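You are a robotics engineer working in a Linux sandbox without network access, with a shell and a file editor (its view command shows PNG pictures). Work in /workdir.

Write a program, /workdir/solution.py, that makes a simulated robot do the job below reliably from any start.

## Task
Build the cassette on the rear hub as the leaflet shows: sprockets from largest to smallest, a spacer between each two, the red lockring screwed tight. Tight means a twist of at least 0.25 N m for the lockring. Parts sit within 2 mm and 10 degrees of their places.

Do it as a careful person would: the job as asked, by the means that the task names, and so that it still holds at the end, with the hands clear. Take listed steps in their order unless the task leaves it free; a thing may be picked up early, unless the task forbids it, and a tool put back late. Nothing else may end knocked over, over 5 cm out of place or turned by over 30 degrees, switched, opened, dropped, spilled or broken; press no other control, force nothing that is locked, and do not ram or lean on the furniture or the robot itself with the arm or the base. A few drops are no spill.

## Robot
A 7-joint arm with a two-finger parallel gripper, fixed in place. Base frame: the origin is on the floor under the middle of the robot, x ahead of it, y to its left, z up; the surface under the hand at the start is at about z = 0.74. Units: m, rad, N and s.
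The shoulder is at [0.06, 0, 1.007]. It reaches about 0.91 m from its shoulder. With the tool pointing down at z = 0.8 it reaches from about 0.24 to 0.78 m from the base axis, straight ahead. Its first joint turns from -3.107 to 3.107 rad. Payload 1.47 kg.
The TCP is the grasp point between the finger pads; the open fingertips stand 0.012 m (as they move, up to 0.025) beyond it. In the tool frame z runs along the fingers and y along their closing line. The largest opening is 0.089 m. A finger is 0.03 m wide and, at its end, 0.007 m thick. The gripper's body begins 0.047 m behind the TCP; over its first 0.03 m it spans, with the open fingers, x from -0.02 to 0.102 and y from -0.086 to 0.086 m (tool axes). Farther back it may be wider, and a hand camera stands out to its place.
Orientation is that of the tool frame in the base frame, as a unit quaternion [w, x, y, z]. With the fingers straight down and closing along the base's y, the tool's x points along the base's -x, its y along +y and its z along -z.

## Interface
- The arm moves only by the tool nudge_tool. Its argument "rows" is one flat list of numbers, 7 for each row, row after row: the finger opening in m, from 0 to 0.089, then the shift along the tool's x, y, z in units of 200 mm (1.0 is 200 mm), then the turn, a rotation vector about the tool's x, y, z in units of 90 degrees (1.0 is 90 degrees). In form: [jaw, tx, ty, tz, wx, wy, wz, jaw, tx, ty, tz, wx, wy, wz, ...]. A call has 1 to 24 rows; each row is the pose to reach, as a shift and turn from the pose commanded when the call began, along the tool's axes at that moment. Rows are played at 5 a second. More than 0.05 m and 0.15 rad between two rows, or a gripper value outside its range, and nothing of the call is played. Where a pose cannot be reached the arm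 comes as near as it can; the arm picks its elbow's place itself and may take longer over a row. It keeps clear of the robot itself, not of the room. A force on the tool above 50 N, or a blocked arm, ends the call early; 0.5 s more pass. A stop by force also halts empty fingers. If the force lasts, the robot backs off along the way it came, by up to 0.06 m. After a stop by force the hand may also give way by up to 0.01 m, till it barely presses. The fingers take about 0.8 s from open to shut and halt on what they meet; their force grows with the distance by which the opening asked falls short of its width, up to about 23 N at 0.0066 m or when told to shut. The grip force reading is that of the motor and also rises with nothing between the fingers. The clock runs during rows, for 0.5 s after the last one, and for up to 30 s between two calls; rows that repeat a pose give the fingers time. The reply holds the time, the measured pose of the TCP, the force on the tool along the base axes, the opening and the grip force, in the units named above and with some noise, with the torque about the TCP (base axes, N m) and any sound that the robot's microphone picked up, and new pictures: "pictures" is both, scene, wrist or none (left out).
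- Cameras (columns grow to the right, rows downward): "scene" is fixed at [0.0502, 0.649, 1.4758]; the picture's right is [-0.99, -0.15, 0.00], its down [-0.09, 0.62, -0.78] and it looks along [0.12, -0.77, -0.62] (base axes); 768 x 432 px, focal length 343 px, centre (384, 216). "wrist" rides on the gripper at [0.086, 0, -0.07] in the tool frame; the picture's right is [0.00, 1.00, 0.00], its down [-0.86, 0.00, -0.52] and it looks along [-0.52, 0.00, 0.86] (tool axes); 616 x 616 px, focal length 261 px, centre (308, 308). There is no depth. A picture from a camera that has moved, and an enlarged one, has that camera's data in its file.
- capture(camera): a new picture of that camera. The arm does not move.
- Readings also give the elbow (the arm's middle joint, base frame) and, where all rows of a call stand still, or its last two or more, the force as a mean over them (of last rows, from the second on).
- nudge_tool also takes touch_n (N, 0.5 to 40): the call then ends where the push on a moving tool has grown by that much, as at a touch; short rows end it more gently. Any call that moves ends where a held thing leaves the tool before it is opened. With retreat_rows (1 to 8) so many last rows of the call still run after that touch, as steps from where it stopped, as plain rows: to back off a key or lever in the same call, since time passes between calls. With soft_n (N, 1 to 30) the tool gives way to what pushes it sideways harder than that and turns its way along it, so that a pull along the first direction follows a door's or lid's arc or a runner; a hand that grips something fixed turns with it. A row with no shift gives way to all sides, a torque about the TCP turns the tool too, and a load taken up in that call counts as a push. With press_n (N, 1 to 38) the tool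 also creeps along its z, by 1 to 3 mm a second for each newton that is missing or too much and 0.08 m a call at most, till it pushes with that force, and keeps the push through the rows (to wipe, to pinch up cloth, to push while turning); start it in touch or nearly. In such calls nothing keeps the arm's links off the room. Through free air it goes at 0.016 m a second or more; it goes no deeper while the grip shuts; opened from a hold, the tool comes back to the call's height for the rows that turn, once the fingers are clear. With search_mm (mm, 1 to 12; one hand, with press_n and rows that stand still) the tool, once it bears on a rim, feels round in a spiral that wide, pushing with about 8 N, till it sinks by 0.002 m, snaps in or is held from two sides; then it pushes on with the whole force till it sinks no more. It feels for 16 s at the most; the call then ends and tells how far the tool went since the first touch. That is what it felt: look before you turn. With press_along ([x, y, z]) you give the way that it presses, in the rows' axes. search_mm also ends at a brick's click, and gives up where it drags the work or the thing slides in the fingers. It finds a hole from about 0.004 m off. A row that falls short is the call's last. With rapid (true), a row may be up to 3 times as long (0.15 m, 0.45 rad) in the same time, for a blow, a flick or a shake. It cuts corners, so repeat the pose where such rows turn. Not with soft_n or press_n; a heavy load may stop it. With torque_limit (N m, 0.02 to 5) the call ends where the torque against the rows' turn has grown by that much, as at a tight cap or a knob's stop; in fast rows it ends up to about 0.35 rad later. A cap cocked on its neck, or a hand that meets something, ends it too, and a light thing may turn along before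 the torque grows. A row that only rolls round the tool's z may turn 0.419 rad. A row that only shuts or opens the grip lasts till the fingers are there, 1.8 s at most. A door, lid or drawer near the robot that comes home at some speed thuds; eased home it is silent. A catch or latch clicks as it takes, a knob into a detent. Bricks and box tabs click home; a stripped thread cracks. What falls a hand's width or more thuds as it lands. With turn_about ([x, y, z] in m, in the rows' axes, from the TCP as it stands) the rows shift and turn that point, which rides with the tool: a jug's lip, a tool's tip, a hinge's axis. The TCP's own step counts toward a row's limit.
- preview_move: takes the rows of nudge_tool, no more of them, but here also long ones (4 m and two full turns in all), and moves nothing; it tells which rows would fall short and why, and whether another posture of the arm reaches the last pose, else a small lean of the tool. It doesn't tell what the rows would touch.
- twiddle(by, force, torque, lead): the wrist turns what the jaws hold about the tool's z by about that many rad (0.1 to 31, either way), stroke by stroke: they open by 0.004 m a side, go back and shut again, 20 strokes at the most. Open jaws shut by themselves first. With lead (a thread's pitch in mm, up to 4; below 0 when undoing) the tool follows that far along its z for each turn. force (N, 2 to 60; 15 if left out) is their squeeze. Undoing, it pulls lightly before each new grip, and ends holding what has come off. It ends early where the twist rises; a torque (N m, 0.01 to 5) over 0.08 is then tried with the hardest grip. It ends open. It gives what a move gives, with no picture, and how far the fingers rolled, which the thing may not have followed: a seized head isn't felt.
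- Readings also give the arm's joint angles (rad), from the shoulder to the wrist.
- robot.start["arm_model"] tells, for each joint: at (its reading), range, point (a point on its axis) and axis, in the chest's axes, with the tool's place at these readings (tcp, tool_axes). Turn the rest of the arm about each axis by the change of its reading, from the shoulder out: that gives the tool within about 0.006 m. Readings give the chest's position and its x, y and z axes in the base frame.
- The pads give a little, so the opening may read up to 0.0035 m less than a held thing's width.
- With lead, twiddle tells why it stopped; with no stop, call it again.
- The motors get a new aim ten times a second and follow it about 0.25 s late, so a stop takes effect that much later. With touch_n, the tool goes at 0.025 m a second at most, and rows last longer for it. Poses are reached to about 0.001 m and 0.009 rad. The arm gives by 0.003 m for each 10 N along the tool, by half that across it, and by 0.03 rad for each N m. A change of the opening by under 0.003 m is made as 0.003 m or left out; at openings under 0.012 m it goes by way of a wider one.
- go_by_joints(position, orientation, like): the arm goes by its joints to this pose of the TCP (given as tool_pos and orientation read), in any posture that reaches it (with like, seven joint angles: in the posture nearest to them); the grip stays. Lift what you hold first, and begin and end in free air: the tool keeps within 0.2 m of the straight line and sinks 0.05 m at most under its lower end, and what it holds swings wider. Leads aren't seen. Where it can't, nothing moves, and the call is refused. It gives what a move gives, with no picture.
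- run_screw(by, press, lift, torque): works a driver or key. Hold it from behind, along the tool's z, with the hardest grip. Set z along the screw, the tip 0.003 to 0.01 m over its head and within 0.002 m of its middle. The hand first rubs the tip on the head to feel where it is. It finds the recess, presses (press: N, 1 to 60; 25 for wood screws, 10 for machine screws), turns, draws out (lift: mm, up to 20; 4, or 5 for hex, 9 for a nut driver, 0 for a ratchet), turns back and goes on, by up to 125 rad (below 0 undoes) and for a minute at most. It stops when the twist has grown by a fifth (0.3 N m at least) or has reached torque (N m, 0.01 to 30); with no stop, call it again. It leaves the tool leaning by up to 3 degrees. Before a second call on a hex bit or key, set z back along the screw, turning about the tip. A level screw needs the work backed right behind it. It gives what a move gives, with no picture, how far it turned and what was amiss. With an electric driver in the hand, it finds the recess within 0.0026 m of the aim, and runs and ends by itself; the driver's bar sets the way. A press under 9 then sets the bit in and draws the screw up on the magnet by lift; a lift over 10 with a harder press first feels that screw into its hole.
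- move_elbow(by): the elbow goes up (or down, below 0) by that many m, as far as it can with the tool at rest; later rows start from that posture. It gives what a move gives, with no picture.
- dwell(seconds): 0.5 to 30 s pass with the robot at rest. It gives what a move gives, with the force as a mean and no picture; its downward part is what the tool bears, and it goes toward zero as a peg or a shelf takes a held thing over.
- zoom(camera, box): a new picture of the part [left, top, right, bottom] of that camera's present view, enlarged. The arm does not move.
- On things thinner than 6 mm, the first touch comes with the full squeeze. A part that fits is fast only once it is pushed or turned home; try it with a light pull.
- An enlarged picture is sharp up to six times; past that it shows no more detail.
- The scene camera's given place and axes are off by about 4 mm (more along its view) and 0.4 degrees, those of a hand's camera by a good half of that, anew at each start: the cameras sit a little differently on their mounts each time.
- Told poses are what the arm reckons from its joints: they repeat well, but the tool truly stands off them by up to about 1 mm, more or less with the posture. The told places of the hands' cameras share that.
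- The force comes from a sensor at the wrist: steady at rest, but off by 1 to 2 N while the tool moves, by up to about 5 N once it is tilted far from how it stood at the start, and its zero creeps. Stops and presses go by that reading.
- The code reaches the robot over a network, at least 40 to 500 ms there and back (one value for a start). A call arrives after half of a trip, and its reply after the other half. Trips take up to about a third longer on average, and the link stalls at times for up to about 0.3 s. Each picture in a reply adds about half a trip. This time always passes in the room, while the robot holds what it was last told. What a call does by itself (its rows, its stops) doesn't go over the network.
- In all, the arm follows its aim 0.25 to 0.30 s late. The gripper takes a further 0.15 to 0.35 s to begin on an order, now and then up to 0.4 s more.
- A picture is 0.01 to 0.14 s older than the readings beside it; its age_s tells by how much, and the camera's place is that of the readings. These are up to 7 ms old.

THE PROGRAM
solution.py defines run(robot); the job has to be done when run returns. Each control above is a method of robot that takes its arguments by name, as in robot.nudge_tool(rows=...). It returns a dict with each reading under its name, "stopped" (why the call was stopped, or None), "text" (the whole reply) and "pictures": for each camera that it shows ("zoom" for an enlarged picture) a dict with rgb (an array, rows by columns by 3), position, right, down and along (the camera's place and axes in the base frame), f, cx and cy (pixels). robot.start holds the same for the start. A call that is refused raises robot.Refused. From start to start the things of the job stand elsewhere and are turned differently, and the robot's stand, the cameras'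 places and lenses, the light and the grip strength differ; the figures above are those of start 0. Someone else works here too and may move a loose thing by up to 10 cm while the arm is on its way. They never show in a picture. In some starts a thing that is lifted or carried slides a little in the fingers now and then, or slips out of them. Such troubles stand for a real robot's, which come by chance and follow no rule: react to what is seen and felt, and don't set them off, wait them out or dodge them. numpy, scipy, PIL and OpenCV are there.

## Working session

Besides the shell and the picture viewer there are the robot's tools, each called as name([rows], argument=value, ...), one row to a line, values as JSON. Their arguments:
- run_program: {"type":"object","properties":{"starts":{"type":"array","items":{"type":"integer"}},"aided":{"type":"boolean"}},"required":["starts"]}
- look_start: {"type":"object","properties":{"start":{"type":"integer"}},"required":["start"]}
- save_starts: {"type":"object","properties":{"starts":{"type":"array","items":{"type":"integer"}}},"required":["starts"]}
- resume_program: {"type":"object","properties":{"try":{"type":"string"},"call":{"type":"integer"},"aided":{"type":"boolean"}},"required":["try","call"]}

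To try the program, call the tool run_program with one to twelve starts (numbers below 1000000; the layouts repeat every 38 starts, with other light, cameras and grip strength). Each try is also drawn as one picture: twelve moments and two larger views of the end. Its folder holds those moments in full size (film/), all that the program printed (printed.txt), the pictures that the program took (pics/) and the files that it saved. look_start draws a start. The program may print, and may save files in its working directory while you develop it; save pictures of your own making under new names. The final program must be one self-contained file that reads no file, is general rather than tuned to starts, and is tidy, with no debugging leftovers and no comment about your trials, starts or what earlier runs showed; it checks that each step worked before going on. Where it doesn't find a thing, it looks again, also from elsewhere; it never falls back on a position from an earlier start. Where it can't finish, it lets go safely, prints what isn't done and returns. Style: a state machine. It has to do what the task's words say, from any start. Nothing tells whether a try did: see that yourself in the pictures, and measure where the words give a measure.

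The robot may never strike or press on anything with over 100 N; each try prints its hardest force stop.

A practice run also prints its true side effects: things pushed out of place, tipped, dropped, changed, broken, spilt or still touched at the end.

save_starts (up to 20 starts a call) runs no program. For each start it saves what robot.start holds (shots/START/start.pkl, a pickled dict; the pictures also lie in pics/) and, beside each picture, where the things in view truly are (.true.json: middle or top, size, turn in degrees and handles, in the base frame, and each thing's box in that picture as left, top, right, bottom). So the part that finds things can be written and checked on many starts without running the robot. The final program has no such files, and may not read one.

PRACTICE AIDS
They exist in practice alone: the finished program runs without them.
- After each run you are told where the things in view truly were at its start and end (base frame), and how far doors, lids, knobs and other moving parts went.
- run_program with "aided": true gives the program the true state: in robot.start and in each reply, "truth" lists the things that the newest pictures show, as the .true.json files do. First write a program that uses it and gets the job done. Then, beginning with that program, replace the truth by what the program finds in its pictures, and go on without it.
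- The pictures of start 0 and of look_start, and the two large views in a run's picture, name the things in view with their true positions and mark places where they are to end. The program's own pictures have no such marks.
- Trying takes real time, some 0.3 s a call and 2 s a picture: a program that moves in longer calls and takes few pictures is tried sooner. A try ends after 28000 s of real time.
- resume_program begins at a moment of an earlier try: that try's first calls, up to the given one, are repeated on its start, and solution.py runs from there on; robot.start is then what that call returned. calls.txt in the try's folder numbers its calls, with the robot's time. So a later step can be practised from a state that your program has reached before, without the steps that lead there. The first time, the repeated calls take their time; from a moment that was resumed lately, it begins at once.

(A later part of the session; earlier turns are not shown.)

```bash
cd /workdir && cat src/c1_hub.py src/c2_parts.py
```

```text
def find_holes(view, guess, reach):
    """The flange's middle and the pixels of its spoke holes, or None."""
    plan = Plan(view, guess, reach + 0.03, 0.0002)
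    light = cv2.GaussianBlur(plan.light, (0, 0), 1.2)
    patch = cv2.getStructuringElement(cv2.MORPH_ELLIPSE, (21, 21))
    dark = cv2.morphologyEx(light, cv2.MORPH_BLACKHAT, patch)
    spots = []
    _, labels, stats, _ = cv2.connectedComponentsWithStats((dark > 0.35).astype(np.uint8))
    for label, (left, top, width, height, area) in enumerate(stats):
        if 55 < area < 220 and area > 0.62 * width * height and 0.72 < width / height < 1.38:
            box = np.s_[top:top + height, left:left + width]
            weight = (labels[box] == label) * np.minimum(dark[box], 0.6 * dark[box].max())
            spots.append((plan.points[box] * weight[..., None]).sum((0, 1)) / weight.sum())
    spots = np.array(spots).reshape(-1, 3)
    flat = spots[:, 0] + 1j * spots[:, 1]
    best, best_middle = np.zeros(len(flat), bool), None
    for i, j in zip(*np.nonzero(abs(abs(flat[:, None] - flat) - 0.021) < 0.013)):
        chord = flat[j] - flat[i]
        middle = flat[i] + chord / 2 + 1j * chord * np.sqrt(HOLE_CIRCLE ** 2 / abs(chord) ** 2 - 0.25)
        ring = middle + (flat[i] - middle) * np.exp(2j * np.pi * np.arange(HOLE_COUNT) / HOLE_COUNT)
        fits = abs(flat[:, None] - ring).min(1) < 0.0009
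        if fits.sum() > best.sum():
            best, best_middle = fits, middle
    if best.sum() < 6:
        return None
    return np.array([best_middle.real, best_middle.imag, guess[2]]), view.pixel(spots[best])


def solve_hub(sightings, guess):
    """The flange's middle, the bearing of a hole and the camera's mount error from
    several (view, hole pixels)."""
    def spokes(values):
        for view, pixels in sightings:
            view.set_mount(values[4:])
            places = view.on_level(pixels, values[2]) - values[:3]
            yield places[:, 0] + 1j * places[:, 1]

    def misfit(values):
        seen = np.concatenate(list(spokes(values)))
        slip = wrap(np.angle(seen) - values[3], 2 * np.pi / HOLE_COUNT)
        return np.r_[(abs(seen) - HOLE_CIRCLE) / 0.0004, slip * HOLE_CIRCLE / 0.0004,
                     (values[2] - FLANGE_Z) / 0.0005, values[4:7] / 0.002, values[7:] / 0.004]

    values = np.r_[guess, np.zeros(7)]
    phases = [np.exp(1j * HOLE_COUNT * np.angle(s - ring_middle(s))).sum() for s in spokes(values)]
    values[3] = np.angle(sum(phases)) / HOLE_COUNT
    values = least_squares(lambda v: np.r_[np.concatenate([abs(s) for s in spokes(np.r_[v, 0, 0, 0])])
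                                           - HOLE_CIRCLE, 0.1 * v[4:], v[2:4] - values[2:4]],
                           values[:7], x_scale=0.001).x
    fit = least_squares(misfit, np.r_[values, 0, 0, 0], x_scale=0.001, loss="soft_l1")
    return fit.x[:3], fit.x[3], fit.x[4:], np.median(abs(fit.fun)) * 0.0004


def ring_middle(points):
    """The middle of the circle through these points of the complex plane."""
    x, y, _ = np.linalg.lstsq(np.c_[2 * points.real, 2 * points.imag, np.ones(len(points))],
                              abs(points) ** 2, rcond=None)[0]
    return x + 1j * y


def spline_evidence(view, flange, phase):
    """How strongly upright edges show where splines at this bearing would have them."""
    light = cv2.GaussianBlur(np.log(view.rgb.mean(-1) + 6), (0, 0), 1.0)
    middles = phase + SPLINE_PITCH * np.arange(9)
    middles = middles[abs(wrap(middles - bearing(view.eye - flange))) < 50 * DEG]
    angles = (middles[:, None, None] + np.array([-SPLINE_HALF, SPLINE_HALF])[:, None]
              + np.linspace(-2.5, 2.5, 11) * DEG)[..., None]
    heights = np.linspace(SEAT + 0.004, SPLINE_TOP - 0.004, 40)
    points = flange + np.stack(np.broadcast_arrays(
        SPLINE_RADIUS * np.cos(angles), SPLINE_RADIUS * np.sin(angles), heights), -1)
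    return np.ptp(view.sample(light, points).mean(-1), axis=-1).mean()


def outline(part):
    """The corners of a part's rim and of its bore, each a loop with the metal on its left."""
    if part in TEETH:
        shares = np.r_[-TOOTH_SHARES[::-1], TOOTH_SHARES[:-1]]
        rises = np.r_[TOOTH_RISES[::-1], TOOTH_RISES[:-1]]
        rim = (pitch_radius(part) + rises) * np.exp(2j * np.pi * (np.arange(part)[:, None] + shares) / part)
        bore = BORE_RADII * np.exp(1j * (SPLINE_PITCH * np.arange(9)[:, None] + BORE_ANGLES))
    else:
        circle = np.exp(2j * np.pi * np.arange(48) / 48)
        rim, bore = RING_OUTER * circle, bore_radius(part) * circle
    return [np.c_[z.real, z.imag, 0 * z.real] for z in (rim.ravel(), bore.ravel()[::-1])]


class Edges:
    """The edges in a view of a part, whichever of their sides is the brighter. Poses come
    in bulk, as middles and frames. A frame's z is the part's axis, its x points at a tooth.
    The hand, and the body that the hidden points span, are left out."""

    def __init__(self, view, part, place, hidden):
        self.view, self.part, self.loops = view, part, outline(part)
        self.per_mm = 0.001 * view.focal / ((place - view.eye) @ view.axes[:, 2])
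        colours = self.blur(np.log(view.rgb + 15), 0.22)
        slopes = (cv2.Sobel(colours, -1, 1, 0) + 1j * cv2.Sobel(colours, -1, 0, 1)) * self.per_mm / 8
        # The square of a slope keeps an edge's direction and drops its sign.
        flow = (slopes ** 2).sum(-1) / ((abs(slopes) ** 2).sum(-1) + 0.03)
        self.open = np.ones(flow.shape, np.float32)
        hand = view.centre + view.focal * np.r_[HAND_OUTLINE, HAND_OUTLINE[::-1] * [-1, 1]]
        cv2.fillPoly(self.open, [np.int32(hand)], 0.0)
        if len(hidden):
            cv2.fillConvexPoly(self.open, cv2.convexHull(np.int32(view.pixel(hidden))), 0.0)
        self.flow = np.float32(np.dstack([flow.real, flow.imag]) * self.open[..., None])
        self.trend, busy = self.blur(self.flow, 2.2), self.blur(np.linalg.norm(self.flow, axis=-1), 2.2)
        if part in TEETH:
            self.rims = self.blur(busy - np.linalg.norm(self.trend, axis=-1), 1.0)
        else:
            red, green, blue = colours.transpose(2, 0, 1)
            self.colour = (ramp(red - green, 0.5, 0.75) if part == LOCKRING
                           else ramp(blue - red, -0.5, -0.3) * ramp(np.exp(green), 190, 140))
            self.trend *= ramp(self.blur(self.colour, 1.5), 0.1, 0.5)[..., None]
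            self.rims = np.linalg.norm(self.trend, axis=-1)

    def blur(self, image, millimetres):
        return cv2.GaussianBlur(image, (0, 0), max(0.6, millimetres * self.per_mm))

    def pixels(self, middles, frames, points):
        """Where the part's points show, as complex numbers, a row for each pose."""
        view = self.view
        local = np.float32(view.axes.T @ frames).reshape(-1, 3) @ np.float32(points.T)
        local = local.reshape(len(frames), 3, -1) + np.float32((middles - view.eye) @ view.axes)[..., None]
        x, y, z = local.transpose(1, 0, 2)
        return (x + 1j * y) * (np.float32(view.focal) / z) + np.complex64(complex(*view.centre - 0.5))

    @staticmethod
    def at(image, pixels):
        return cv2.remap(image, pixels.real.copy(), pixels.imag.copy(), cv2.INTER_LINEAR)

    def guesses(self, floors, rng, count=30000):
        """Random poses with the lowest point between these heights and the rim on some edge."""
        radius, weights = rim_radius(self.part), self.rims.ravel().astype(float).clip(1e-4) ** 3
        row, column = np.divmod(rng.choice(len(weights), count, p=weights / weights.sum()), self.rims.shape[1])
        angles = rng.uniform(0, 2 * np.pi, (count, 3))
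        angles[:, 1] = np.arccos(rng.uniform(0, 1.0 if self.part in TEETH else 1.5, count).clip(0, 1))
        frames = Rotation.from_euler("ZXZ", angles).as_matrix()
        spokes = (radius - 0.003) * frames[..., 0]
        heights = rng.uniform(*floors, count) + radius * np.sin(angles[:, 1]) + spokes[:, 2]
        return self.view.on_level(np.c_[column, row] + 0.5, heights[:, None]) - spokes, frames

    def roughly(self, middles, frames):
        """How well each pose has a toothed rim with none inside it, or a ring's curve."""
        rim = rim_radius(self.part) - (0.0035 if self.part in TEETH else 0.0018)
        circle = np.array([heading(angle) for angle in np.arange(0, 360, 15) * DEG])
        if self.part not in TEETH:
            shown, possible = self.match(*self.along(self.pixels(middles, frames, rim * circle), self.trend))
            return shown / (possible + 40)
        pixels = self.pixels(middles, frames, np.r_[rim * circle, 0.5 * (rim + 0.016) * circle[::2]])
        values = np.sqrt(self.at(self.rims, pixels).clip(0))
        return values[:, :24].mean(1) - 0.6 * values[:, 24:].mean(1)

    def along(self, corners, flow):
        """The flow that the sides of a loop should have, times their lengths, and the flow they have."""
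        sides = np.roll(corners, -1, 1) - corners
        return (-sides ** 2 / (abs(sides) + 1e-6) * self.at(self.open, corners),
                self.at(flow, corners + sides / 2).view(np.complex64)[..., 0])

    def match(self, wanted, seen):
        """How many mm of edge show, and how many could. What a straight edge would give is left out."""
        lengths = abs(wanted)
        mean = wanted.sum(1, keepdims=True) / (lengths.sum(1, keepdims=True) + 1e-6)
        telling = np.conj(wanted - lengths * mean)
        return np.real([seen * telling, wanted / (lengths + 1e-6) * telling]).sum(-1) / self.per_mm

    def exactly(self, middles, frames, flow):
        """The match of the outline at each pose. Of a ring only the silhouette counts,
        where it has the ring's colour."""
        toward = np.einsum("ni,nij->nj", self.view.eye - middles, frames)
        lift = frames[..., 2] * np.sign(toward[:, 2:]) * thickness(self.part) / 2
        ring, stretches = self.part not in TEETH, []
        for loop in self.loops:
            wall_shows = toward @ np.cross(np.roll(loop, -1, 0) - loop, UP).T > 0
            for face, shows in ((lift, ~wall_shows if ring else True), (-lift, wall_shows)):
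                wanted, seen = self.along(self.pixels(middles + face, frames, loop), flow)
                if ring:
                    wall = loop * (RING_OUTER - 0.0018) / np.linalg.norm(loop[0])
                    seen *= self.at(self.colour, self.pixels(middles + face, frames, wall))
                stretches.append((wanted * shows, seen))
        return self.match(*map(np.hstack, zip(*stretches)))


class Finder:
    """Fits a part's pose to some views. The part's lowest point lies between the floors,
    and barred tells which places its middle cannot have."""

    def __init__(self, views, part, place, floors, hidden=(), barred=lambda middles: 0.0):
        self.edges = [Edges(view, part, place, hidden) for view in views]
        self.part, self.radius, self.floors, self.barred = part, rim_radius(part), floors, barred
        self.rng = np.random.default_rng()
        self.flows = {size: [view.blur(view.flow, size) for view in self.edges] for size in (0.9, 0.3)}

    def rough(self, middles, frames):
        return sum(view.roughly(middles, frames) for view in self.edges) - self.misplaced(middles, frames) / 20

    def misplaced(self, middles, frames):
        level = abs(frames[:, 2, 2]).clip(0, 1)
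        lowest = middles[:, 2] - self.radius * np.sqrt(1 - level ** 2) - level * thickness(self.part) / 2
        return ((lowest - lowest.clip(*self.floors)) / 0.01) ** 2 + 100.0 * self.barred(middles)

    def soft(self, middles, frames, millimetres=0.9):
        """A score for poses: the share of the outline that shows within so many millimetres."""
        shown, possible = sum(view.exactly(middles, frames, flow)
                              for view, flow in zip(self.edges, self.flows[millimetres]))
        return shown / (possible + 100) - self.misplaced(middles, frames)

    def sharp(self, middles, frames):
        return self.soft(middles, frames, 0.3)

    @staticmethod
    def best(score, middles, frames, count, apart=0.008):
        """The best poses that differ from each other, in their order."""
        order, kept = np.argsort(-score(middles, frames))[:3000], []
        while len(order) and len(kept) < count:
            kept.append(order[0])
            alike = ((np.linalg.norm(middles[order] - middles[order[0]], axis=1) < apart)
                     & (abs(frames[order, :, 2] @ frames[order[0], :, 2]) > 0.97))
            order = order[~alike]
        return middles[kept], frames[kept]

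    @staticmethod
    def choose(score, middles, frames, shifts, turns):
        """Each pose changed by the best of its shifts and turns."""
        count, brood = shifts.shape[:2]
        middles = (middles[:, None] + shifts).reshape(-1, 3)
        frames = np.repeat(frames, brood, 0) @ Rotation.from_rotvec(turns.reshape(-1, 3)).as_matrix()
        chosen = score(middles, frames).reshape(count, brood).argmax(1) + brood * np.arange(count)
        return middles[chosen], frames[chosen]

    def climb(self, score, middles, frames, spread, rounds, brood):
        """Improves each pose by random steps that start at spread and shrink."""
        for size in spread * 0.75 ** np.arange(rounds):
            steps = self.rng.normal(size=(len(middles), brood, 6)) * size
            steps *= self.rng.uniform(0.2, 1, (len(middles), brood, 1))
            steps[:, 0] = 0
            middles, frames = self.choose(score, middles, frames, steps[..., :3], steps[..., 3:] / self.radius)
        return middles, frames

    def spin(self, score, middles, frames, teeth):
        """Each sprocket's pose spun by the best of these numbers of teeth."""
        if self.part not in TEETH:
            return middles, frames
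        turns = np.tile(np.outer(teeth * 2 * np.pi / self.part, UP), (len(middles), 1, 1))
        return self.choose(score, middles, frames, 0 * turns, turns)

    def settle(self, *poses):
        """The three best poses near any of these."""
        poses = self.spin(self.soft, *poses, np.arange(6) / 6)
        poses = self.best(self.soft, *self.climb(self.soft, *poses, 0.0025, 5, 40), 8, 0.001)
        return self.best(self.soft, *self.climb(self.soft, *poses, 0.002, 7, 100), 3, 0.001)

    def polish(self, *poses):
        """The middle, frame and clearness of the best pose very near any of these."""
        poses = self.best(self.sharp, *self.climb(self.sharp, *poses, 0.001, 9, 150), 1)
        middles, frames = self.spin(self.sharp, *poses, np.arange(9))
        return middles[0], frames[0], self.sharp(middles, frames)[0]

    def standing(self, middle, yaw):
        """The fit of a sprocket that stands near this place, along this direction."""
        line = np.arange(-0.016, 0.017, 0.002)
        grid = middle + np.stack(np.broadcast_arrays(line[:, None], line, 0.0), -1).reshape(-1, 3)
        frames = Rotation.from_euler("ZXZ", [(yaw + swing, np.pi / 2 + lean, 0.4 * np.pi * step / self.part)
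                                             for swing in (-0.04, 0.04) for lean in (-0.06, 0.06)
                                             for step in range(5)]).as_matrix()
        poses = np.repeat(grid, len(frames), 0), np.tile(frames, (len(grid), 1, 1))
        return self.polish(*self.settle(*self.best(self.soft, *poses, 16, 0.003)))

    def anywhere(self, *likely):
        """The fit of the part in any pose. Some likely poses may be given. A ring's shadow
        can draw the fit aside, so level poses round it are tried as well."""
        found = [self.best(self.rough, *view.guesses(self.floors, self.rng), 12) for view in self.edges * 8]
        poses = self.climb(self.rough, *joined(found), 0.006, 7, 40)
        poses = self.settle(*joined([self.best(self.rough, *poses, 40), *likely]))
        if self.part not in TEETH:
            level = poses[0][0] + self.rng.normal(size=(6000, 3)) * 0.004, np.tile(np.eye(3), (6000, 1, 1))
            poses = joined([poses, self.best(self.sharp, *level, 3, 0.002)])
        return self.polish(*poses)


def joined(poses):
    """Several lots of middles and frames as one."""
    return [np.concatenate(lot) for lot in zip(*poses)]


def find_rings(view, part, middle, half, step):
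    """The middles of the spacers, or lockrings, that lie on the board's rails, the clearest first."""
    level = RAIL_Z + (LOCKRING_THICK / 2 if part == LOCKRING else SPACER_THICK)
    plan = Plan(view, at_height(middle, level), half, step)
    colour = plan.red if part == LOCKRING else plan.black()
    radius, inner = np.hypot(*plan.offsets(0.027)), bore_radius(part)
    band = ramp(radius, inner - step, inner + step) * ramp(-radius, -RING_OUTER - step, step - RING_OUTER)
    beside = (abs(radius - (inner + RING_OUTER) / 2) < 0.007) * (1 - band)
    score = mean_under(colour, band) - mean_under(colour, beside)
    rings = []
    for value, column, row in peaks(score, 0.03 / step, 8):
        if value > 0.33:
            near = np.linalg.norm(plan.points - plan.point(column, row), axis=-1) < 0.005
            weight = np.maximum(score - 0.85 * value, 0) * near
            middle = (plan.points * weight[..., None]).sum((0, 1)) / weight.sum()
            rings.append(at_height(middle, RAIL_Z + thickness(part) / 2))
    return rings
```

```bash
cd /workdir && cat src/d_arm.py src/z_run.py src/dev.py src/dev_hooks.py src/dev_inject.py
```

```text
# ---------------------------------------------------------------- the arm

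class Linkage:
    """The arm's kinematics, kept to postures with the elbow on top."""

    def __init__(self, start):
        model = start["arm_model"]
        origin, chest = np.array(start["chest position"]), np.array(start["chest axes"]).T
        self.readings = np.array(model["at"])
        self.limits = np.array(model["range"])
        self.points = origin + np.array(model["point"]) @ chest.T
        self.directions = np.array([unit(chest @ a) for a in model["axis"]])
        self.tcp = origin + chest @ model["tcp"]
        self.tool = chest @ np.array(model["tool_axes"]).T
        self.shoulder = self.points[0]

    def forward(self, joints):
        rotation, shift, points, directions = np.eye(3), np.zeros(3), [], []
        for point, direction, angle in zip(self.points, self.directions, joints - self.readings):
            points.append(rotation @ point + shift)
            directions.append(rotation @ direction)
            step = turn(direction * angle)
            shift = shift + rotation @ (point - step @ point)
            rotation = rotation @ step
        return rotation @ self.tcp + shift, rotation @ self.tool, np.array(points), np.array(directions)

    def posture(self, position, tool):
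        """Joint angles for this pose, well inside their limits, or None."""
        wrist = position - 0.25 * tool[:, 2] - self.shoulder
        swing = tool[:, 2] @ np.cross(UP, unit(at_height(wrist, 0)))
        joints = np.array([bearing(wrist), 0.5, 0.0, 1.5, 2.0 * swing, 1.2, 0.0])
        joints[6] = turn_of(self.forward(joints)[1].T @ tool)[2]
        free = np.array([1, 1, 0, 1, 1, 1, 1])
        for _ in range(40):
            tcp, frame, points, directions = self.forward(joints)
            error = np.r_[position - tcp, 0.3 * turn_of(tool @ frame.T)]
            if np.linalg.norm(error) < 2e-4:
                joints[6] = wrap(joints[6])
                inside = np.minimum(joints - self.limits[:, 0], self.limits[:, 1] - joints).min()
                return joints if inside > 0.25 and joints[3] > 0.62 and joints[5] > 0.3 else None
            jacobian = np.vstack([np.cross(directions, tcp - points).T, 0.3 * directions.T]) * free
            step = jacobian.T @ np.linalg.solve(jacobian @ jacobian.T + 1e-4 * np.eye(6), error)
            joints = joints + step * min(1.0, 0.4 / abs(step).max())
        return None


def hand_points(opening):
    """Points that fill the fingers' roots, their links, the camera and the hand's body, in tool axes."""
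    gap = opening / 2
    boxes = ((-0.015, 0.015, gap, gap + 0.012, -0.02, 0.0), (-0.02, 0.02, 0.0, gap + 0.038, -0.07, -0.025),
             (0.04, 0.105, 0.0, 0.045, -0.1, -0.05), (-0.042, 0.042, 0.0, 0.052, -0.17, -0.08))
    half = np.concatenate([np.mgrid[left:right:5j, inner:outer:6j, back:front:6j].reshape(3, -1).T
                           for left, right, inner, outer, back, front in boxes])
    return np.r_[half, half * [1, -1, 1]]


def distances(points, middle, axis, radius, half_length):
    """How far these points are from a cylinder."""
    along = (points - middle) @ axis
    across = np.linalg.norm(points - middle - along[..., None] * axis, axis=-1)
    return np.hypot((across - radius).clip(0), (abs(along) - half_length).clip(0))


class Arm:
    """Moves and readings in the base frame. aim and aim_axes are the commanded pose."""

    def __init__(self, robot):
        self.robot = robot
        self.linkage = Linkage(robot.start)
        self.mount = np.zeros(6)
        self.holding = None
        self.read(robot.start)
        self.jaw = min(self.width, 0.089)
        self.aim, self.aim_axes = self.position, self.axes

    def read(self, reply):
        w, x, y, z = reply["orientation"]
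        self.position = np.array(reply["tool_pos"])
        self.axes = Rotation.from_quat([x, y, z, w]).as_matrix()
        self.force = np.array(reply.get("mean force", reply["wrist_force"]))
        self.torque = np.array(reply["wrist_torque"])
        self.width = reply["gripper_width"]
        self.joints = np.array(reply["joint angles"])
        self.reply = reply
        if self.holding and (self.width < 0.4 * self.holding or "left the tool" in str(reply["stopped"])):
            self.holding = None
            self.aim, self.aim_axes = self.position, self.axes
            raise Trouble("it slipped out of the fingers")

    def outward(self, point):
        return unit(at_height(point - self.linkage.shoulder, 0))

    def move(self, position, tool=None, step=0.04, turn_step=0.12, rest=False, **options):
        """Goes along a straight line. Tells whether the tool got to its end."""
        tool = self.aim_axes if tool is None else tool
        while True:
            start, frame = self.aim, self.aim_axes
            shift, twist = frame.T @ (position - start), turn_of(frame.T @ tool)
            count = max(1, int(np.ceil(max(np.linalg.norm(shift) / step,
                                           np.linalg.norm(twist) / turn_step))))
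            shares = np.arange(1, min(count, 22) + 1) / count
            shares = np.r_[shares, [1.0, 1.0]] if rest and count <= 22 else shares
            rows = [float(v) for s in shares
                    for v in (self.jaw, *(s * shift / 0.2), *(s * twist / (np.pi / 2)))]
            self.read(self.robot.nudge_tool(rows=rows, **options))
            self.aim = start + frame @ shift * shares[-1]
            self.aim_axes = frame @ turn(twist * shares[-1])
            if self.reply["stopped"] or self.astray(0.008, 0.06):
                way = np.r_[shift, 0.05 * twist]
                gone = np.r_[frame.T @ (self.position - start), 0.05 * turn_of(frame.T @ self.axes)]
                share = np.clip(gone @ way / (way @ way + 1e-12), 0, 1)
                self.aim, self.aim_axes = start + frame @ shift * share, frame @ turn(twist * share)
                self.resync(0.004, 0.03)
                return False
            if count <= 22:
                return True

    def astray(self, distance, angle):
        return (np.linalg.norm(self.position - self.aim) > distance
                or np.linalg.norm(turn_of(self.axes.T @ self.aim_axes)) > angle)

    def resync(self, distance=0.0008, angle=0.012):
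        """Takes the measured pose for the commanded one if the two have drifted apart."""
        if self.astray(distance, angle):
            self.aim, self.aim_axes = self.position, self.axes

    def go(self, position, tool=None, step=0.04):
        """A straight move through free air that has to get there."""
        if not self.move(position, tool, step, rest=True):
            raise Trouble("the arm was stopped on its way")
        self.resync()

    def feel(self, position, push=2.0, step=0.001):
        """A slow straight move that ends at a touch. Tells whether there was one."""
        return not self.move(position, step=step, touch_n=push)

    def press(self, force, twist=0.0):
        """Pushes along the tool with that force, and turns about its axis meanwhile."""
        if twist:
            self.move(self.aim, self.aim_axes @ turn(UP * twist), turn_step=0.04, press_n=force)
        self.read(self.robot.nudge_tool(rows=[self.jaw, 0, 0, 0, 0, 0, 0] * 6, press_n=force))
        self.aim = self.position

    def rub(self, points, force):
        """Passes under or over these points, pushing down with that force."""
        shifts = [self.aim_axes.T @ at_height(point - self.aim, 0) / 0.2 for point in points]
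        rows = [float(v) for shift in shifts for v in (self.jaw, *shift, 0, 0, 0)]
        self.read(self.robot.nudge_tool(rows=rows, press_n=force))
        self.aim = at_height(points[-1], self.position[2])

    def rest(self):
        """The steady force and torque on the tool."""
        self.read(self.robot.dwell(seconds=0.6))
        return self.force, self.torque

    def set_jaw(self, opening):
        self.jaw, self.holding = opening, None
        self.move(self.aim, rest=True)

    def grasp(self, width):
        """Shuts the fingers on a part of that width."""
        self.set_jaw(0.0)
        if not max(0.4 * width, width - 0.006) < self.width < min(1.7 * width, width + 0.003):
            raise Trouble("the fingers did not close on it")
        self.holding = width

    def reaches(self, position, tool):
        return self.linkage.posture(position, tool) is not None

    def leaned(self, position, tool):
        """The tool's axes, leaned back towards the shoulder as far as this position needs it."""
        across = np.cross(self.outward(position), UP)
        tools = (turn(across * angle) @ tool for angle in np.arange(0, 45, 3) * DEG)
        return next((leaned for leaned in tools if self.reaches(position, leaned)), tool)

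    def rise(self, z):
        """Straight up to that height."""
        above = at_height(self.aim, z)
        if z > self.aim[2]:
            self.go(above, self.leaned(above, self.aim_axes), step=0.025)

    def hover(self, position, tool):
        """Goes to the travelling height above this pose."""
        above = at_height(position, TRAVEL_Z)
        self.travel(above, self.leaned(above, tool))

    def travel(self, position, tool):
        """Goes through free air into the standard posture for this pose.
        While the robot finds no way there, the arm goes a part of it by a straight move."""
        joints = self.linkage.posture(position, tool)
        x, y, z, w = Rotation.from_matrix(tool).as_quat()
        for parts in range(0 if joints is None else 6, 1, -1):
            try:
                self.read(self.robot.go_by_joints(position=position.tolist(), like=joints.tolist(),
                                                  orientation=[float(v) for v in (w, x, y, z)]))
            except self.robot.Refused:
                point, frame = self.linkage.forward(self.joints + (joints - self.joints) / parts)[:2]
                self.move(at_height(point, max(point[2], min(position[2], self.position[2]) - 0.01)), frame)
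                continue
            self.aim, self.aim_axes = position, tool
            if self.reply["stopped"] or np.linalg.norm(self.position - position) > 0.008:
                self.aim, self.aim_axes = self.position, self.axes
                raise Trouble("the arm was stopped on its way")
            return
        self.go(position, tool)

    def hand_down(self, point, side, lean=0.0, offset=np.zeros(3)):
        """The pose with the fingers down, the camera towards side and the tool's point offset
        at point. The hand leans back towards the shoulder by lean, or more if reach needs it."""
        across = np.cross(self.outward(point), UP)
        for angle in np.arange(lean, 50 * DEG, 3 * DEG):
            tool = turn(across * angle) @ axes(-UP, side)
            position = point - tool @ offset
            if self.reaches(position, tool):
                return position, tool
        raise OutOfReach("a place is out of reach")

    def eye_to(self, eye, side, lean=0.0):
        position, tool = self.hand_down(eye, side, lean, CAMERA_AT)
        self.travel(position + UP * max(0.0, TRAVEL_Z - 0.02 - position[2]), tool)

    def look(self):
        return View(self.robot.capture(camera="wrist")["pictures"]["wrist"], self.mount)

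    def zoom(self, point, size):
        """An enlarged picture of the square of that size around the point."""
        camera = self.robot.start["pictures"]["wrist"]
        width, focal = camera["rgb"].shape[1], camera["f"]
        local = CAMERA_AXES.T @ (self.axes.T @ (point - self.position) - CAMERA_AT)
        stretch = np.linalg.norm(local) / local[2]
        half = np.clip(focal * stretch * size / local[2] / 2, width / 12, width / 2)
        middle = np.clip(width / 2 + focal * local[:2] / local[2], half, width - half)
        box = np.r_[middle - half, middle + half].tolist()
        return View(self.robot.zoom(camera="wrist", box=box)["pictures"]["zoom"], self.mount)


def run(robot):
    job = Cassette(robot)
    state = job.begin
    while state:
        try:
            state = state()
        except (Trouble, robot.Refused) as trouble:
            log("TROUBLE", state.__name__, trouble, job.arm.position, job.arm.reply["t"])  #dev
            state = job.after(trouble)
    job.report()


import pickle
np.set_printoptions(precision=4,suppress=True,linewidth=170)
SHOTS=[]; LOG=open('log.txt','w'); CALLS=[0]; SNAP=True
def log(*a): print('[%d]'%CALLS[0],*[round(float(x),4) if isinstance(x,float) else x for x in a],file=LOG,flush=True)
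def keep(v,tag,**kw):
    SHOTS.append(dict(tag=tag,pic=dict(v.picture),**kw)); return v
TRUE=[]; NAMES={28:'twenty-e',24:'twenty-f',21:'twenty-o',18:'eighteen',16:'sixteen',14:'fourteen',SPACER:'sprocket spacer',LOCKRING:'lockring'}
def truth_of(job):
    TRUE.clear()
    if 'truth' not in job.robot.start: return
    job.robot.capture(camera='scene')
    log('!true',loose(job))
def loose(job):
    T={tuple(np.round(t['centre'],3)):t for t in TRUE if t['name'].startswith(NAMES[job.part])}.values()
    return [(t['centre'],t['tilt']) for t in T if not any(np.linalg.norm(np.array(t['centre'])-r)<.006 for r in job.rings.get(job.part,[])) and not (job.part==SPACER and np.linalg.norm((np.array(t['centre'])-job.hub)[:2])<.003 and t['centre'][2]<job.hub[2]+job.top)]
def keep_all(views,tag,job,place,floors): SHOTS.append(dict(tag=tag+'set',call=CALLS[0],n=len(views),part=job.part,place=place,floors=floors,hub=job.hub,mount=job.arm.mount,true=loose(job),done=job.done,top=job.top,rings={k:list(v) for k,v in job.rings.items()},rack=(job.rack,job.rack_yaw),board=(job.board,job.rails)))
def snap(arm,point,tag):
    if SNAP: keep(arm.zoom(point,0.14),tag); log('snap',tag)
class Spy:
    """dev"""
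    def __init__(s,r): s.r=r; s.start=r.start; s.Refused=r.Refused; s.f=open('trace.txt','w')
    def __getattr__(s,n):
        def call(**kw):
            CALLS[0]+=1
            try: r=getattr(s.r,n)(**kw)
            except Exception as e: print(CALLS[0],n,'REFUSED',e,file=s.f,flush=True); raise
            TRUE.extend(r.get('truth',[]) if r.get('pictures') else [])
            rows=kw.get('rows'); o={k:v for k,v in kw.items() if k not in('rows','like','orientation','position','box')}
            print(CALLS[0],n,o,(len(rows)//7,np.round(np.array(rows[-7:])*[1e3,200,200,200,90,90,90],1).tolist()) if rows else '','->',r.get('t'),r.get('tool_pos'),'F',r.get('mean force',r.get('wrist_force')),'T',r.get('wrist_torque'),'w',r.get('gripper_width'),'J',r.get('joint angles') if n=='go_by_joints' else '',r.get('stopped') or '',r.get('sound') or r.get('sounds') or r.get('heard') or '',file=s.f,flush=True)
            for k,p in r.get('pictures',{}).items(): SHOTS.append(dict(tag=n,call=CALLS[0],pic=dict(p)))
            return r
        return call
def truth(robot,name=''):
    r=robot.capture(camera='wrist'); T=r.get('truth',[])
    return [(t['name'][:12],t['centre'],t['yaw'],t['tilt']) for t in T if name in t['name']]
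STATES={}
def checkpoint(job):
    import copy
    st={k:copy.deepcopy(v) for k,v in job.__dict__.items() if k not in('robot','arm')}; st['mount']=job.arm.mount; st['start']=job.robot.start
    STATES[CALLS[0]]=st; pickle.dump(STATES,open('states.pkl','wb'))
def restore(robot,path,call=None):
    st=pickle.load(open(path,'rb')); st=st if call is None else st[max(k for k in st if k<=call)]
    start=st.pop('start'); start.update({k:v for k,v in robot.start.items() if k not in('pictures',)}); robot.start=start
    J=Cassette(robot); J.arm.mount=st.pop('mount'); J.__dict__.update(st); return J
def in_hand(job):
    if 'truth' not in job.robot.start or job.part in TEETH: return
    a=job.arm; p=a.position+a.axes@job.grip[0]
    T=[t for t in job.robot.capture(camera='wrist').get('truth',[]) if t['name'].startswith(NAMES[job.part])]
    if not T: return log('!inhand none')
    t=min(T,key=lambda t:np.linalg.norm(t['centre']-p)); log('!inhand',np.round(a.axes.T@(t['centre']-p)*1e3,1),t['tilt'])
_run=run
def run(robot):
    import traceback
    try: _run(Spy(robot))
    except Exception as e: log('EXC',[(f.name,f.lineno) for f in traceback.extract_tb(e.__traceback__)][2:],repr(e)); print('EXC',repr(e))
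    finally: pickle.dump(SHOTS,open('shots.pkl','wb'))

# injected drops
RNG=np.random.default_rng(); PLAN={}; RATE=(0.7,0.0); RANGE=((.05,1.6),(0.6,4.0))
def _drop(arm):
    arm.set_jaw(min(arm.width+.012,.089)); arm.set_jaw(0.0); log('!DROP',PLAN['u'],arm.position); PLAN['u']=None
    raise Trouble('it slipped out of the fingers (test)')
_hold=Cassette.hold
def hold(self,*a,**k):
    _hold(self,*a,**k); first=PLAN.get('done')!=self.done; PLAN['done']=self.done; ring=self.part not in TEETH
    PLAN['u']=RNG.uniform(*RANGE[ring]) if first and RNG.random()<RATE[ring] else None
Cassette.hold=hold
_rise=Arm.rise
def rise(self,z):
    u=PLAN.get('u')
    if self.holding and u is not None and u<=1: _rise(self,self.aim[2]+u*(z-self.aim[2])); _drop(self)
    _rise(self,z)
Arm.rise=rise
_travel=Arm.travel
def travel(self,p,t):
    u=PLAN.get('u')
    if self.holding and u is not None and u<3.4:
        j=self.linkage.posture(p,t)
        if u<2 and j is not None: p,t=self.linkage.forward(self.joints+(u-1)*(j-self.joints))[:2]
        _travel(self,p,t)
        if u>2: self.go(p+RNG.uniform(0,.012)*heading(RNG.uniform(0,7))-UP*RNG.uniform(.01,.04))
        _drop(self)
    _travel(self,p,t)
Arm.travel=travel
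_centre=Cassette.centre_on_axle
def centre_on_axle(self,*a):
    if self.part not in TEETH and PLAN.get('u') is not None:
        r=_centre(self,*a); d=RNG.uniform(.001,.003); self.shift_grip(d*heading(RNG.uniform(0,7))); self.arm.go(*self.over_hub(a[0])); log('!OFFSET',d)
        PLAN['u']=None; PLAN['skip']=True; return r
    if PLAN.pop('skip',None) and self.part not in TEETH and self.arm.holding and PLAN.get('same')==self.taken[1][0]: return True
    return _centre(self,*a)
def centre2(self,*a):
    r=centre_on_axle(self,*a); PLAN['same']=self.taken[1][0]; return r
Cassette.centre_on_axle=centre2
_after=Cassette.after
def after(self,trouble):
    nxt=_after(self,trouble)
    if (self.setbacks>=9 or 'not in sight' in str(trouble) and self.setbacks>=3) and not self.arm.holding:
        truth_of(self); log('!GIVEUP',self.part); self.back_off(); return None
    return nxt
Cassette.after=after
```

```bash
cd /workdir && sed -n 1,400p src/e_job.py
```

```text
# ---------------------------------------------------------------- the job

PINCH_RADIUS = 0.0195       # the fingertips reach this near to a standing sprocket's middle
FINGER_BULK = 0.0123        # thickness of the finger that lies under a level sprocket
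PAD_HALF = 0.015            # half the width of a finger
DOME_TOP = 0.0438           # over the flange: fingertips at this height clear the hub beside its axle
CLEAR_Z = TABLE_Z + 0.135   # fingertips at this height clear the rack's sprockets
CARRY_Z = 1.03              # height of the TCP at which a hanging sprocket clears the hub
NARROW_JAW = 0.024
CLEARLY = 0.23              # share of a part's outline that has to show
TIGHT = 0.25
SETBACKS = 12               # failed steps that one part may cost


class Cassette:
    """The state machine. Each state is a method that returns the next one, or raises Trouble."""

    def __init__(self, robot):
        self.robot, self.arm = robot, Arm(robot)
        self.done = 0           # parts that are in place
        self.top = SEAT         # their height over the flange
        self.bias = 0.0         # by how much the fingertips feel it too high
        self.setbacks = 0
        self.hub = None
        self.rack_seen = False
        self.on_hub = False     # whether the present part may be lying on the hub
        self.last_seen = self.arm.position
        self.taken = None       # the place that the present part was taken from, and the pose that took it
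        self.seat = None        # a free place on the rails, and the pose that took a ring from it
        self.loose = None       # the place and zone where the present part was found astray
        self.tried = []         # axes of the tool in grips that did not take the present part

    @property
    def part(self):
        return STACK[self.done]

    def next_part(self):
        if self.done == len(STACK):
            return None
        if self.hub is None:
            return self.survey
        if self.on_hub:
            return self.press_home if self.part in TEETH else self.check_ring
        log("== part", self.part); checkpoint(self)  #dev
        if self.part not in TEETH:
            return self.search if self.loose or self.taken else self.find_ring
        if not self.rack_seen:
            return self.view_rack
        return self.search if self.loose else self.find_sprocket

    # ------------------------------------------------------------ looking over the bench

    def begin(self):
        ahead = np.array([0.45, 0.0, TABLE_Z])
        trays = find_trays(View(self.robot.start["pictures"]["scene"]), ahead, 0.9)
        self.bench = np.mean([middle for middle, _ in trays] or [ahead], 0)
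        return self.survey

    def oversee(self, lookout):
        """Takes the camera to one of nine places high over the bench. The hand is turned
        three ways, so that it hides another part of the table each time."""
        out = self.arm.outward(self.bench)
        back, aside = (0.08, 0.14, 0.02)[lookout // 3 % 3], (0, 1, -1)[lookout % 3] * np.cross(UP, out)
        eye = at_height(self.bench - back * out + 0.12 * aside, 1.22)
        self.arm.eye_to(eye, out + aside, (6 if lookout % 3 else 27) * DEG)

    def survey(self):
        """Finds the rack, the board with its rings and the hub's foot, each time from another place."""
        arm = self.arm
        arm.set_jaw(NARROW_JAW)
        self.oversee(self.setbacks)
        view = arm.look()
        trays = []
        for middle, yaw in find_trays(view, self.bench, 0.55):
            close = arm.zoom(middle, 0.32)
            trays.append((middle, yaw, {part: find_rings(close, part, middle, 0.14, 0.001)
                                        for part in (SPACER, LOCKRING)}))
        trays.sort(key=lambda tray: sum(map(len, tray[2].values())))
        self.feet = find_red_feet(view, self.bench, 0.4)
        self.bench = np.mean([tray[0] for tray in trays] + self.feet[:1] or [self.bench], 0)
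        if len(trays) < 2 or not self.feet or not any(trays[1][2].values()):
            raise Trouble("the hub, the rack and the board are not all in sight")
        (self.rack, self.rack_yaw, _), (self.board, self.rails, self.rings) = trays
        log("survey", self.board, self.rack, len(self.rings[SPACER]), len(self.rings[LOCKRING]))  #dev
        return self.measure_hub

    def measure_hub(self):
        """Finds the hub's axis and splines, and the error of the camera's mount, from the spoke holes."""
        arm = self.arm
        guess = at_height(self.feet.pop(0), FLANGE_Z)
        out = arm.outward(guess)
        left = np.cross(UP, out)
        arm.eye_to(at_height(guess, EYE_Z + 0.03), out, 12 * DEG)
        view = arm.zoom(guess, 0.13)
        holes = find_holes(view, guess, 0.035)
        if holes is None and self.feet:
            return self.measure_hub
        if holes is None:
            raise Trouble("the hub is not in sight")
        guess, sightings = holes[0], [(view, holes[1])]
        for shift, side, lean in ((-0.07 * out - 0.03 * left, -left, 0), (-0.06 * left, out - left, 15),
                                  (-0.07 * out, out, 20), (0.06 * left, out + left, 15),
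                                  (-0.07 * out + 0.03 * left, left, 0)):
            arm.eye_to(at_height(guess + shift, EYE_Z), side, lean * DEG)
            view = arm.zoom(guess + UP * 0.01, 0.085)
            holes = find_holes(view, guess, 0.008)
            if holes:
                sightings.append((view, holes[1]))
        hub, hole, mount, error = solve_hub(sightings, guess)
        if len(sightings) < 4 or error > 0.0003:
            raise Trouble("the hub is not seen clearly")
        self.hub, arm.mount = hub, mount
        self.spline = max((hole, hole + SPLINE_PITCH / 2), key=lambda phase: sum(
            spline_evidence(view, hub, phase) for view, _ in sightings))
        self.approach = bearing(out) + 50 * DEG
        self.hub_tool = axes(-UP, heading(self.approach - np.pi / 2))
        log("hub", self.hub, self.spline / DEG, arm.mount, error, len(sightings))  #dev
        return self.next_part

    # ------------------------------------------------------------ finding a part

    def slot(self, part):
        """The middle of a sprocket that stands in its slot."""
        right, back = SLOTS[part]
        place = self.rack + right * heading(self.rack_yaw) + back * heading(self.rack_yaw + np.pi / 2)
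        return at_height(place, SLOT_Z + rim_radius(part))

    def view_rack(self):
        arm, out = self.arm, self.arm.outward(self.rack)
        arm.jaw = NARROW_JAW
        arm.eye_to(at_height(self.rack, EYE_Z + 0.08), out, 21 * DEG)
        for middle, yaw in find_trays(arm.look(), self.rack, 0.28):
            if np.linalg.norm(middle - self.rack) < 0.14:
                self.rack, self.rack_yaw = middle, yaw
        self.rack_yaw += 0.0 if heading(self.rack_yaw + np.pi / 2) @ out > 0 else np.pi
        self.rack_seen = True
        log("rack", self.rack, self.rack_yaw)  #dev
        return self.next_part

    def find_sprocket(self):
        arm, slot, yaw = self.arm, self.slot(self.part), self.rack_yaw
        arm.eye_to(at_height(slot - 0.15 * heading(yaw + np.pi / 2), EYE_Z), -heading(yaw))
        view = arm.zoom(slot, 2 * rim_radius(self.part) + 0.04)
        finder = Finder([view], self.part, slot, (SLOT_Z - 0.0006, SLOT_Z + 0.0006))
        middle, frame, clearness = finder.standing(slot, yaw)
        log("sprocket", middle, middle - slot, np.arcsin(frame[2, 2]) / DEG, clearness)  #dev
        if clearness < CLEARLY:
            self.rack_seen = False
            return self.search
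        self.found = middle, frame
        return self.pick_standing

    def find_ring(self):
        arm, rings = self.arm, self.rings[self.part]
        if not rings:
            return self.search
        guess = rings.pop(int(np.argmax(np.linalg.norm(rings - self.hub, axis=1))))
        arm.eye_to(at_height(guess, EYE_Z), self.along_rails())
        seen = find_rings(arm.zoom(guess, 0.1), self.part, guess, 0.04, 0.00025)
        log("ring", seen, guess)  #dev
        if not seen:
            return self.find_ring
        self.found = seen[0], np.eye(3)
        return self.pick_lying

    def along_rails(self):
        """The direction of the board's rails, to the right as the robot sees them."""
        way = heading(self.rails)
        return way if np.cross(UP, way) @ self.arm.outward(self.board) > 0 else -way

    def look_over(self, place, size):
        """Enlarged views of a place: from the near side, and from the left and the right above it.
        For a place on the table the camera keeps to the side that the stack does not hide."""
        arm, out, views = self.arm, self.arm.outward(place), []
        left, away = np.cross(UP, out), at_height(place - self.hub, 0.0)
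        back = min(0.24, (place - arm.linkage.shoulder) @ out - 0.3)
        middle, apart = at_height(place, EYE_Z), np.linalg.norm(away)
        if place[2] > self.hub[2]:
            middle, back = middle + UP * 0.02, min(back, 0.14)
        elif apart > 0.02:
            middle += away / apart * max(0.0, 0.16 - apart)
        middle -= out * max(0.0, (middle - arm.linkage.shoulder) @ out - 0.68)
        above = middle - 0.03 * out + 0.04 * UP
        for eye, side, lean in ((at_height(place - back * out, middle[2]), out, 30),
                                (above + 0.1 * left, out + left, 6), (above - 0.1 * left, out - left, 6)):
            with suppress(OutOfReach):
                arm.eye_to(eye, side, lean * DEG)
                views.append(arm.zoom(place, size))
        return views

    def stack_zone(self):
        """A zone gives the range of a part's lowest point in height, and of its middle from the hub's axis."""
        return (self.hub[2] + SEAT, self.hub[2] + AXLE_LEVEL), (0.0, rim_radius(TEETH[0]))

    def lookouts(self):
        """Views to search in, each with its place, its zone and the clearness that is worth a closer look:
        the stack, the table round the hub and the trays, and then all of the table from high up.
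        The table is left for later while the board has a ring that will do."""
        arm, table = self.arm, ((TABLE_Z - 0.001, TRAY_TOP + 0.002), (0.025, 1.0))
        if self.part not in TEETH:
            place = self.hub + UP * SPLINE_TOP / 2
            yield self.look_over(place, 0.17), place, self.stack_zone(), CLEARLY
            if self.rings[self.part]:
                return
        places = (at_height(place, TRAY_TOP) for place in (self.rack, self.hub, self.board))
        for place in sorted(places, key=lambda place: np.linalg.norm(place - self.last_seen)):
            yield self.look_over(place, 0.42), place, table, CLEARLY / 2
        frame, rounds = axes(UP, arm.outward(self.bench)), []
        tiles = [self.bench + frame @ [out, left, 0.0] for out, left in product((-0.2, 0.12), (0.0, 0.33, -0.33))]
        for lookout in range(3):
            self.oversee(3 * self.setbacks + lookout)
            rounds.append([arm.zoom(tile, 0.42) for tile in tiles])
        for views, tile in zip(zip(*rounds), tiles):
            yield views, tile, table, CLEARLY

    def glimpses(self):
        """Places, with their zones, where the part seems to be."""
        if self.loose:
            yield self.loose
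        for views, place, zone, enough in self.lookouts():
            if views:
                middle, _, clearness = self.fit(views, place, zone)
                log("!glimpse", self.part, middle, clearness); keep_all(views, "wide", self, place, zone)  #dev
                if clearness > enough:
                    yield middle, zone

    def search(self):
        """Looks for a part that is not where it was."""
        self.arm.set_jaw(NARROW_JAW)
        truth_of(self)  #dev
        for place, zone in self.glimpses():
            if self.look_closely(place, zone):
                middle, frame = self.found
                tilt, self.loose = np.arccos(frame[2, 2].clip(0, 1)), (middle, zone)
                if self.part in TEETH:
                    return self.pick_standing if tilt > (35 if self.setbacks % 2 else 55) * DEG else self.pick_lying
                top = middle[2] + thickness(self.part) / 2 - self.hub[2]
                self.on_hub = (np.linalg.norm((middle - self.hub)[:2]) < 0.003 and tilt < 7 * DEG
                               and top < self.home_range()[1] + 0.001)
                return self.check_ring if self.on_hub else self.pick_lying
        self.loose, self.taken, self.on_hub = None, None, True
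        if self.rings.get(self.part):
            return self.check_ring
        raise Trouble("it is not in sight")

    def fit(self, views, place, zone):
        """The part's best pose in a zone. On the hub a ring is likely to hang from the axle."""
        def barred(middles):
            apart = np.linalg.norm((middles - self.hub)[:, :2], axis=1)
            return apart != apart.clip(*zone[1])

        sections = [(self.top, SPLINE_RADIUS), (THREAD_TOP, SPLINE_RADIUS), (AXLE_TOP, AXLE_RADIUS)]
        likely = []
        if zone[0][0] > self.hub[2]:
            hanging = [(self.hub + UP * (0.045 - 0.014 * tilt) + 0.008 * tilt * heading(angle),
                        turn(tilt * heading(angle + np.pi / 2)))
                       for tilt, count in ((0.0, 1), (0.25, 6), (0.5, 12), (0.78, 24))
                       for angle in np.arange(count) * 2 * np.pi / count]
            likely.append(map(np.array, zip(*hanging)))
        elif self.done:
            sections.append((SEAT, rim_radius(TEETH[0])))
        body = [self.hub + UP * height + (radius + 0.0008) * heading(angle)
                for height, radius in sections for angle in np.arange(0, 360, 15) * DEG]
        return Finder(views, self.part, place, zone[0], np.array(body), barred).anywhere(*likely)

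    def look_closely(self, place, zone):
        """Fits the part to close views of a place. Tells whether it is there."""
        views = self.look_over(place, 2 * rim_radius(self.part) + 0.06)
        if len(views) < 2:
            return False
        middle, frame, clearness = self.fit(views, place, zone)
        log("!close", self.part, middle, np.arccos(abs(frame[2, 2])) / DEG, clearness); keep_all(views, "close", self, place, zone)  #dev
        frame = frame * [1, np.sign(frame[2, 2]), np.sign(frame[2, 2])]
        underside = middle[2] - thickness(self.part) / 2
        on_rails = self.part not in TEETH and frame[2, 2] > np.cos(7 * DEG) and abs(underside - RAIL_Z) < 0.0045
        if on_rails or underside < TABLE_Z + 0.0017:
            middle = at_height(middle, (RAIL_Z if on_rails else TABLE_Z) + thickness(self.part) / 2)
            frame = axes(UP, frame[:, 0])
        self.found = middle, frame
        return clearness > CLEARLY * (1.0 if self.part in TEETH else 1.3 if place[2] > self.hub[2] else 1.7)

    # ------------------------------------------------------------ taking a part

    def room(self, poses, opening):
        """How far the hand stays from the table, the hub and the other sprockets on its way through poses."""
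        hand, poses = hand_points(opening), [(poses[0][0] + UP * 0.075, poses[0][1])] + poses
        points = np.concatenate([position + hand @ tool.T for (start, _), (end, tool) in zip(poses, poses[1:])
                                 for position in np.linspace(end, start, 2 + int(np.linalg.norm(end - start) / 0.03))])
        stack = (rim_radius(TEETH[0]), self.top / 2) if self.done else (0.03, SEAT)
        obstacles = [(self.hub - UP * 0.05, UP, 0.032, 0.05), (self.hub + UP * self.top / 2, UP, *stack),
                     (self.hub, UP, SPLINE_RADIUS, AXLE_TOP), (at_height(self.hub, TABLE_Z), UP, 2.0, 0.004)]
        return min(distances(points, *obstacle).min() for obstacle in obstacles + self.waiting(0.002))

    def waiting(self, half_length):
        """The other sprockets that stand in the rack, as cylinders."""
        return [(self.slot(part), heading(self.rack_yaw + np.pi / 2), rim_radius(part), half_length)
                for part in STACK[self.done + 1:] if part in TEETH]

    def choose_grip(self, grips, opening):
        """From (cost, poses, notes), the cheapest in reach with room for the hand, or else the roomiest.
        Grips like those that have failed cost more."""
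        def cost(grip):
            apart = [min(np.linalg.norm(turn_of(grip[1][0][1].T @ (tool * [flip, flip, 1]))) for flip in (1, -1))
                     for tool in self.tried]
            return grip[0] + sum(max(0.0, 1.0 - angle) for angle in apart)

        best = 0.0, None, None
        for _, poses, notes in sorted(grips, key=cost):
            room = self.room(poses, opening)
            if room > best[0] and all(self.arm.reaches(*pose) for pose in poses):
                best = room, poses, notes
                if room > 0.006:
                    break
        if best[1] is None:
            raise Trouble("the hand cannot get at it")
        log("grip", best[1][0][1][:, 2], bearing(best[1][0][1][:, 0]) / DEG, best[0])  #dev
        self.tried.append(best[1][0][1])
        return best[1:]

    def descend(self, position, tool, opening):
        """Brings the open fingers from above to this pose."""
        arm = self.arm
        arm.jaw = opening
        arm.hover(position, tool)
        near = at_height(position, max(position[2], CLEAR_Z + 0.025))
        if self.setbacks == 0:
            arm.go(near, arm.leaned(near, tool))
        self.creep(position, tool)

    def creep(self, position, tool):
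        if not self.arm.move(position, tool, 0.005, touch_n=3.0):
            raise Trouble("the hand met something")

    def hold(self, width, point, frame):
        """Shuts the fingers, and notes where this point and frame of the part are in the hand."""
        arm = self.arm
        arm.grasp(width)
        self.taken = point, arm.aim, arm.aim_axes
        self.grip = arm.aim_axes.T @ (point - arm.aim), arm.aim_axes.T @ frame

    def deepest_bite(self, rim, hand, slope):
        """The place, in the hand's axes, to which the fingertips can pass a point of the rim without
        wedging on the sprocket's slope or getting another sprocket between them."""
        most = min(rim_radius(self.part) - PINCH_RADIUS, (NARROW_JAW - 0.006) / (abs(slope) + 1e-6))
        bites = np.outer(np.linspace(0, most, 50), [0, slope / 2, 1])
        tips = np.mgrid[-PAD_HALF:PAD_HALF:5j, -0.019:0.019:7j, 0:0:1j].reshape(3, -1).T
        points = rim + (bites[:, None] + tips) @ hand.T
        free = np.ones(len(bites), bool)
        for other in self.waiting(0.005):
            free &= distances(points, *other).min(1) > 0.0012
        return bites[np.cumprod(free)[1:].sum()]

    def face_grips(self):
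        """Ways to pinch a standing sprocket. Where it leans, the finger behind it first raises it
        by a share of that lean, until it is in line with the hand."""
        (middle, frame), radius = self.found, rim_radius(self.part)
        facing = -np.sign(frame[:, 2] @ self.arm.outward(middle))
        leaning = abs(frame[2, 2]) > np.sin(8 * DEG)
        for side, slant, share in product((1, -1), np.arange(-30, 31, 3) * DEG,
                                          (0.15, 0.4, 0.7, 1.0) if leaning else (0.0,)):
            turned = frame * [1, side * facing, side * facing]
            face = turned[:, 2]
            up = unit(UP - face * face[2])
            right, foot = np.cross(up, face), middle - up * radius
            swing = share * np.arcsin(face[2])
            tool, raised = turn(face * slant) @ axes(-up, -right), turn(right * swing)
            hand, poses, depths = raised @ tool, [], []
            for left in np.linspace(swing, 0, 1 + int(abs(swing) / 0.07)):
                rim = foot + turn(right * (swing - left)) @ (up - tool[:, 2]) * radius
                bite = self.deepest_bite(rim, hand, np.tan(abs(left)) * np.sign(tool[:, 1] @ face))
                poses.append((rim + hand @ (bite - UP * fingertip(SPROCKET_THICK)), hand))
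                depths.append(bite[2])
            if min(depths) > 0.004 and depths[-1] > 0.9 * (radius - PINCH_RADIUS):
                cost = abs(slant) + 0.3 * (1 - side) + 0.4 * abs(swing) + 60 * max(0.0, 0.01 - min(depths))
                ready = poses[0][0] - hand[:, 2] * (depths[0] + 0.009), hand
                yield cost, [ready] + poses, (foot + raised @ up * radius, raised @ turned)

    def pick_standing(self):
        arm = self.arm
        poses, (middle, frame) = self.choose_grip(self.face_grips(), NARROW_JAW)
        self.descend(*poses[0], NARROW_JAW)
        for position, tool in poses[1:]:
            if not arm.move(position, tool, 0.003, touch_n=3.0):
                log("!met", np.linalg.norm(arm.aim - poses[-1][0]), np.linalg.norm(arm.aim - position))  #dev
                if position is not poses[1][0]:
                    break
        tips = arm.aim + arm.aim_axes[:, 2] * fingertip(SPROCKET_THICK)
        if np.linalg.norm(tips - middle) > rim_radius(self.part) - 0.006:
            raise Trouble("the fingers met something")
        self.hold(SPROCKET_THICK, middle, frame)
        self.loose, self.tried = None, []
        arm.go(arm.aim + unit(UP - frame[:, 2] * frame[2, 2]) * 0.025, step=0.005)
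        arm.rise(CARRY_Z)
        return self.carry_edgewise

    def over_trays(self, points):
        """Whether any of these points lies over the rack or the board."""
        return any((abs((points - middle) @ turn(UP * yaw))[:, :2] < np.array(TRAY_SIZE) / 2 + 0.004).all(1).any()
                   for middle, yaw in ((self.rack, self.rack_yaw), (self.board, self.rails)))
```

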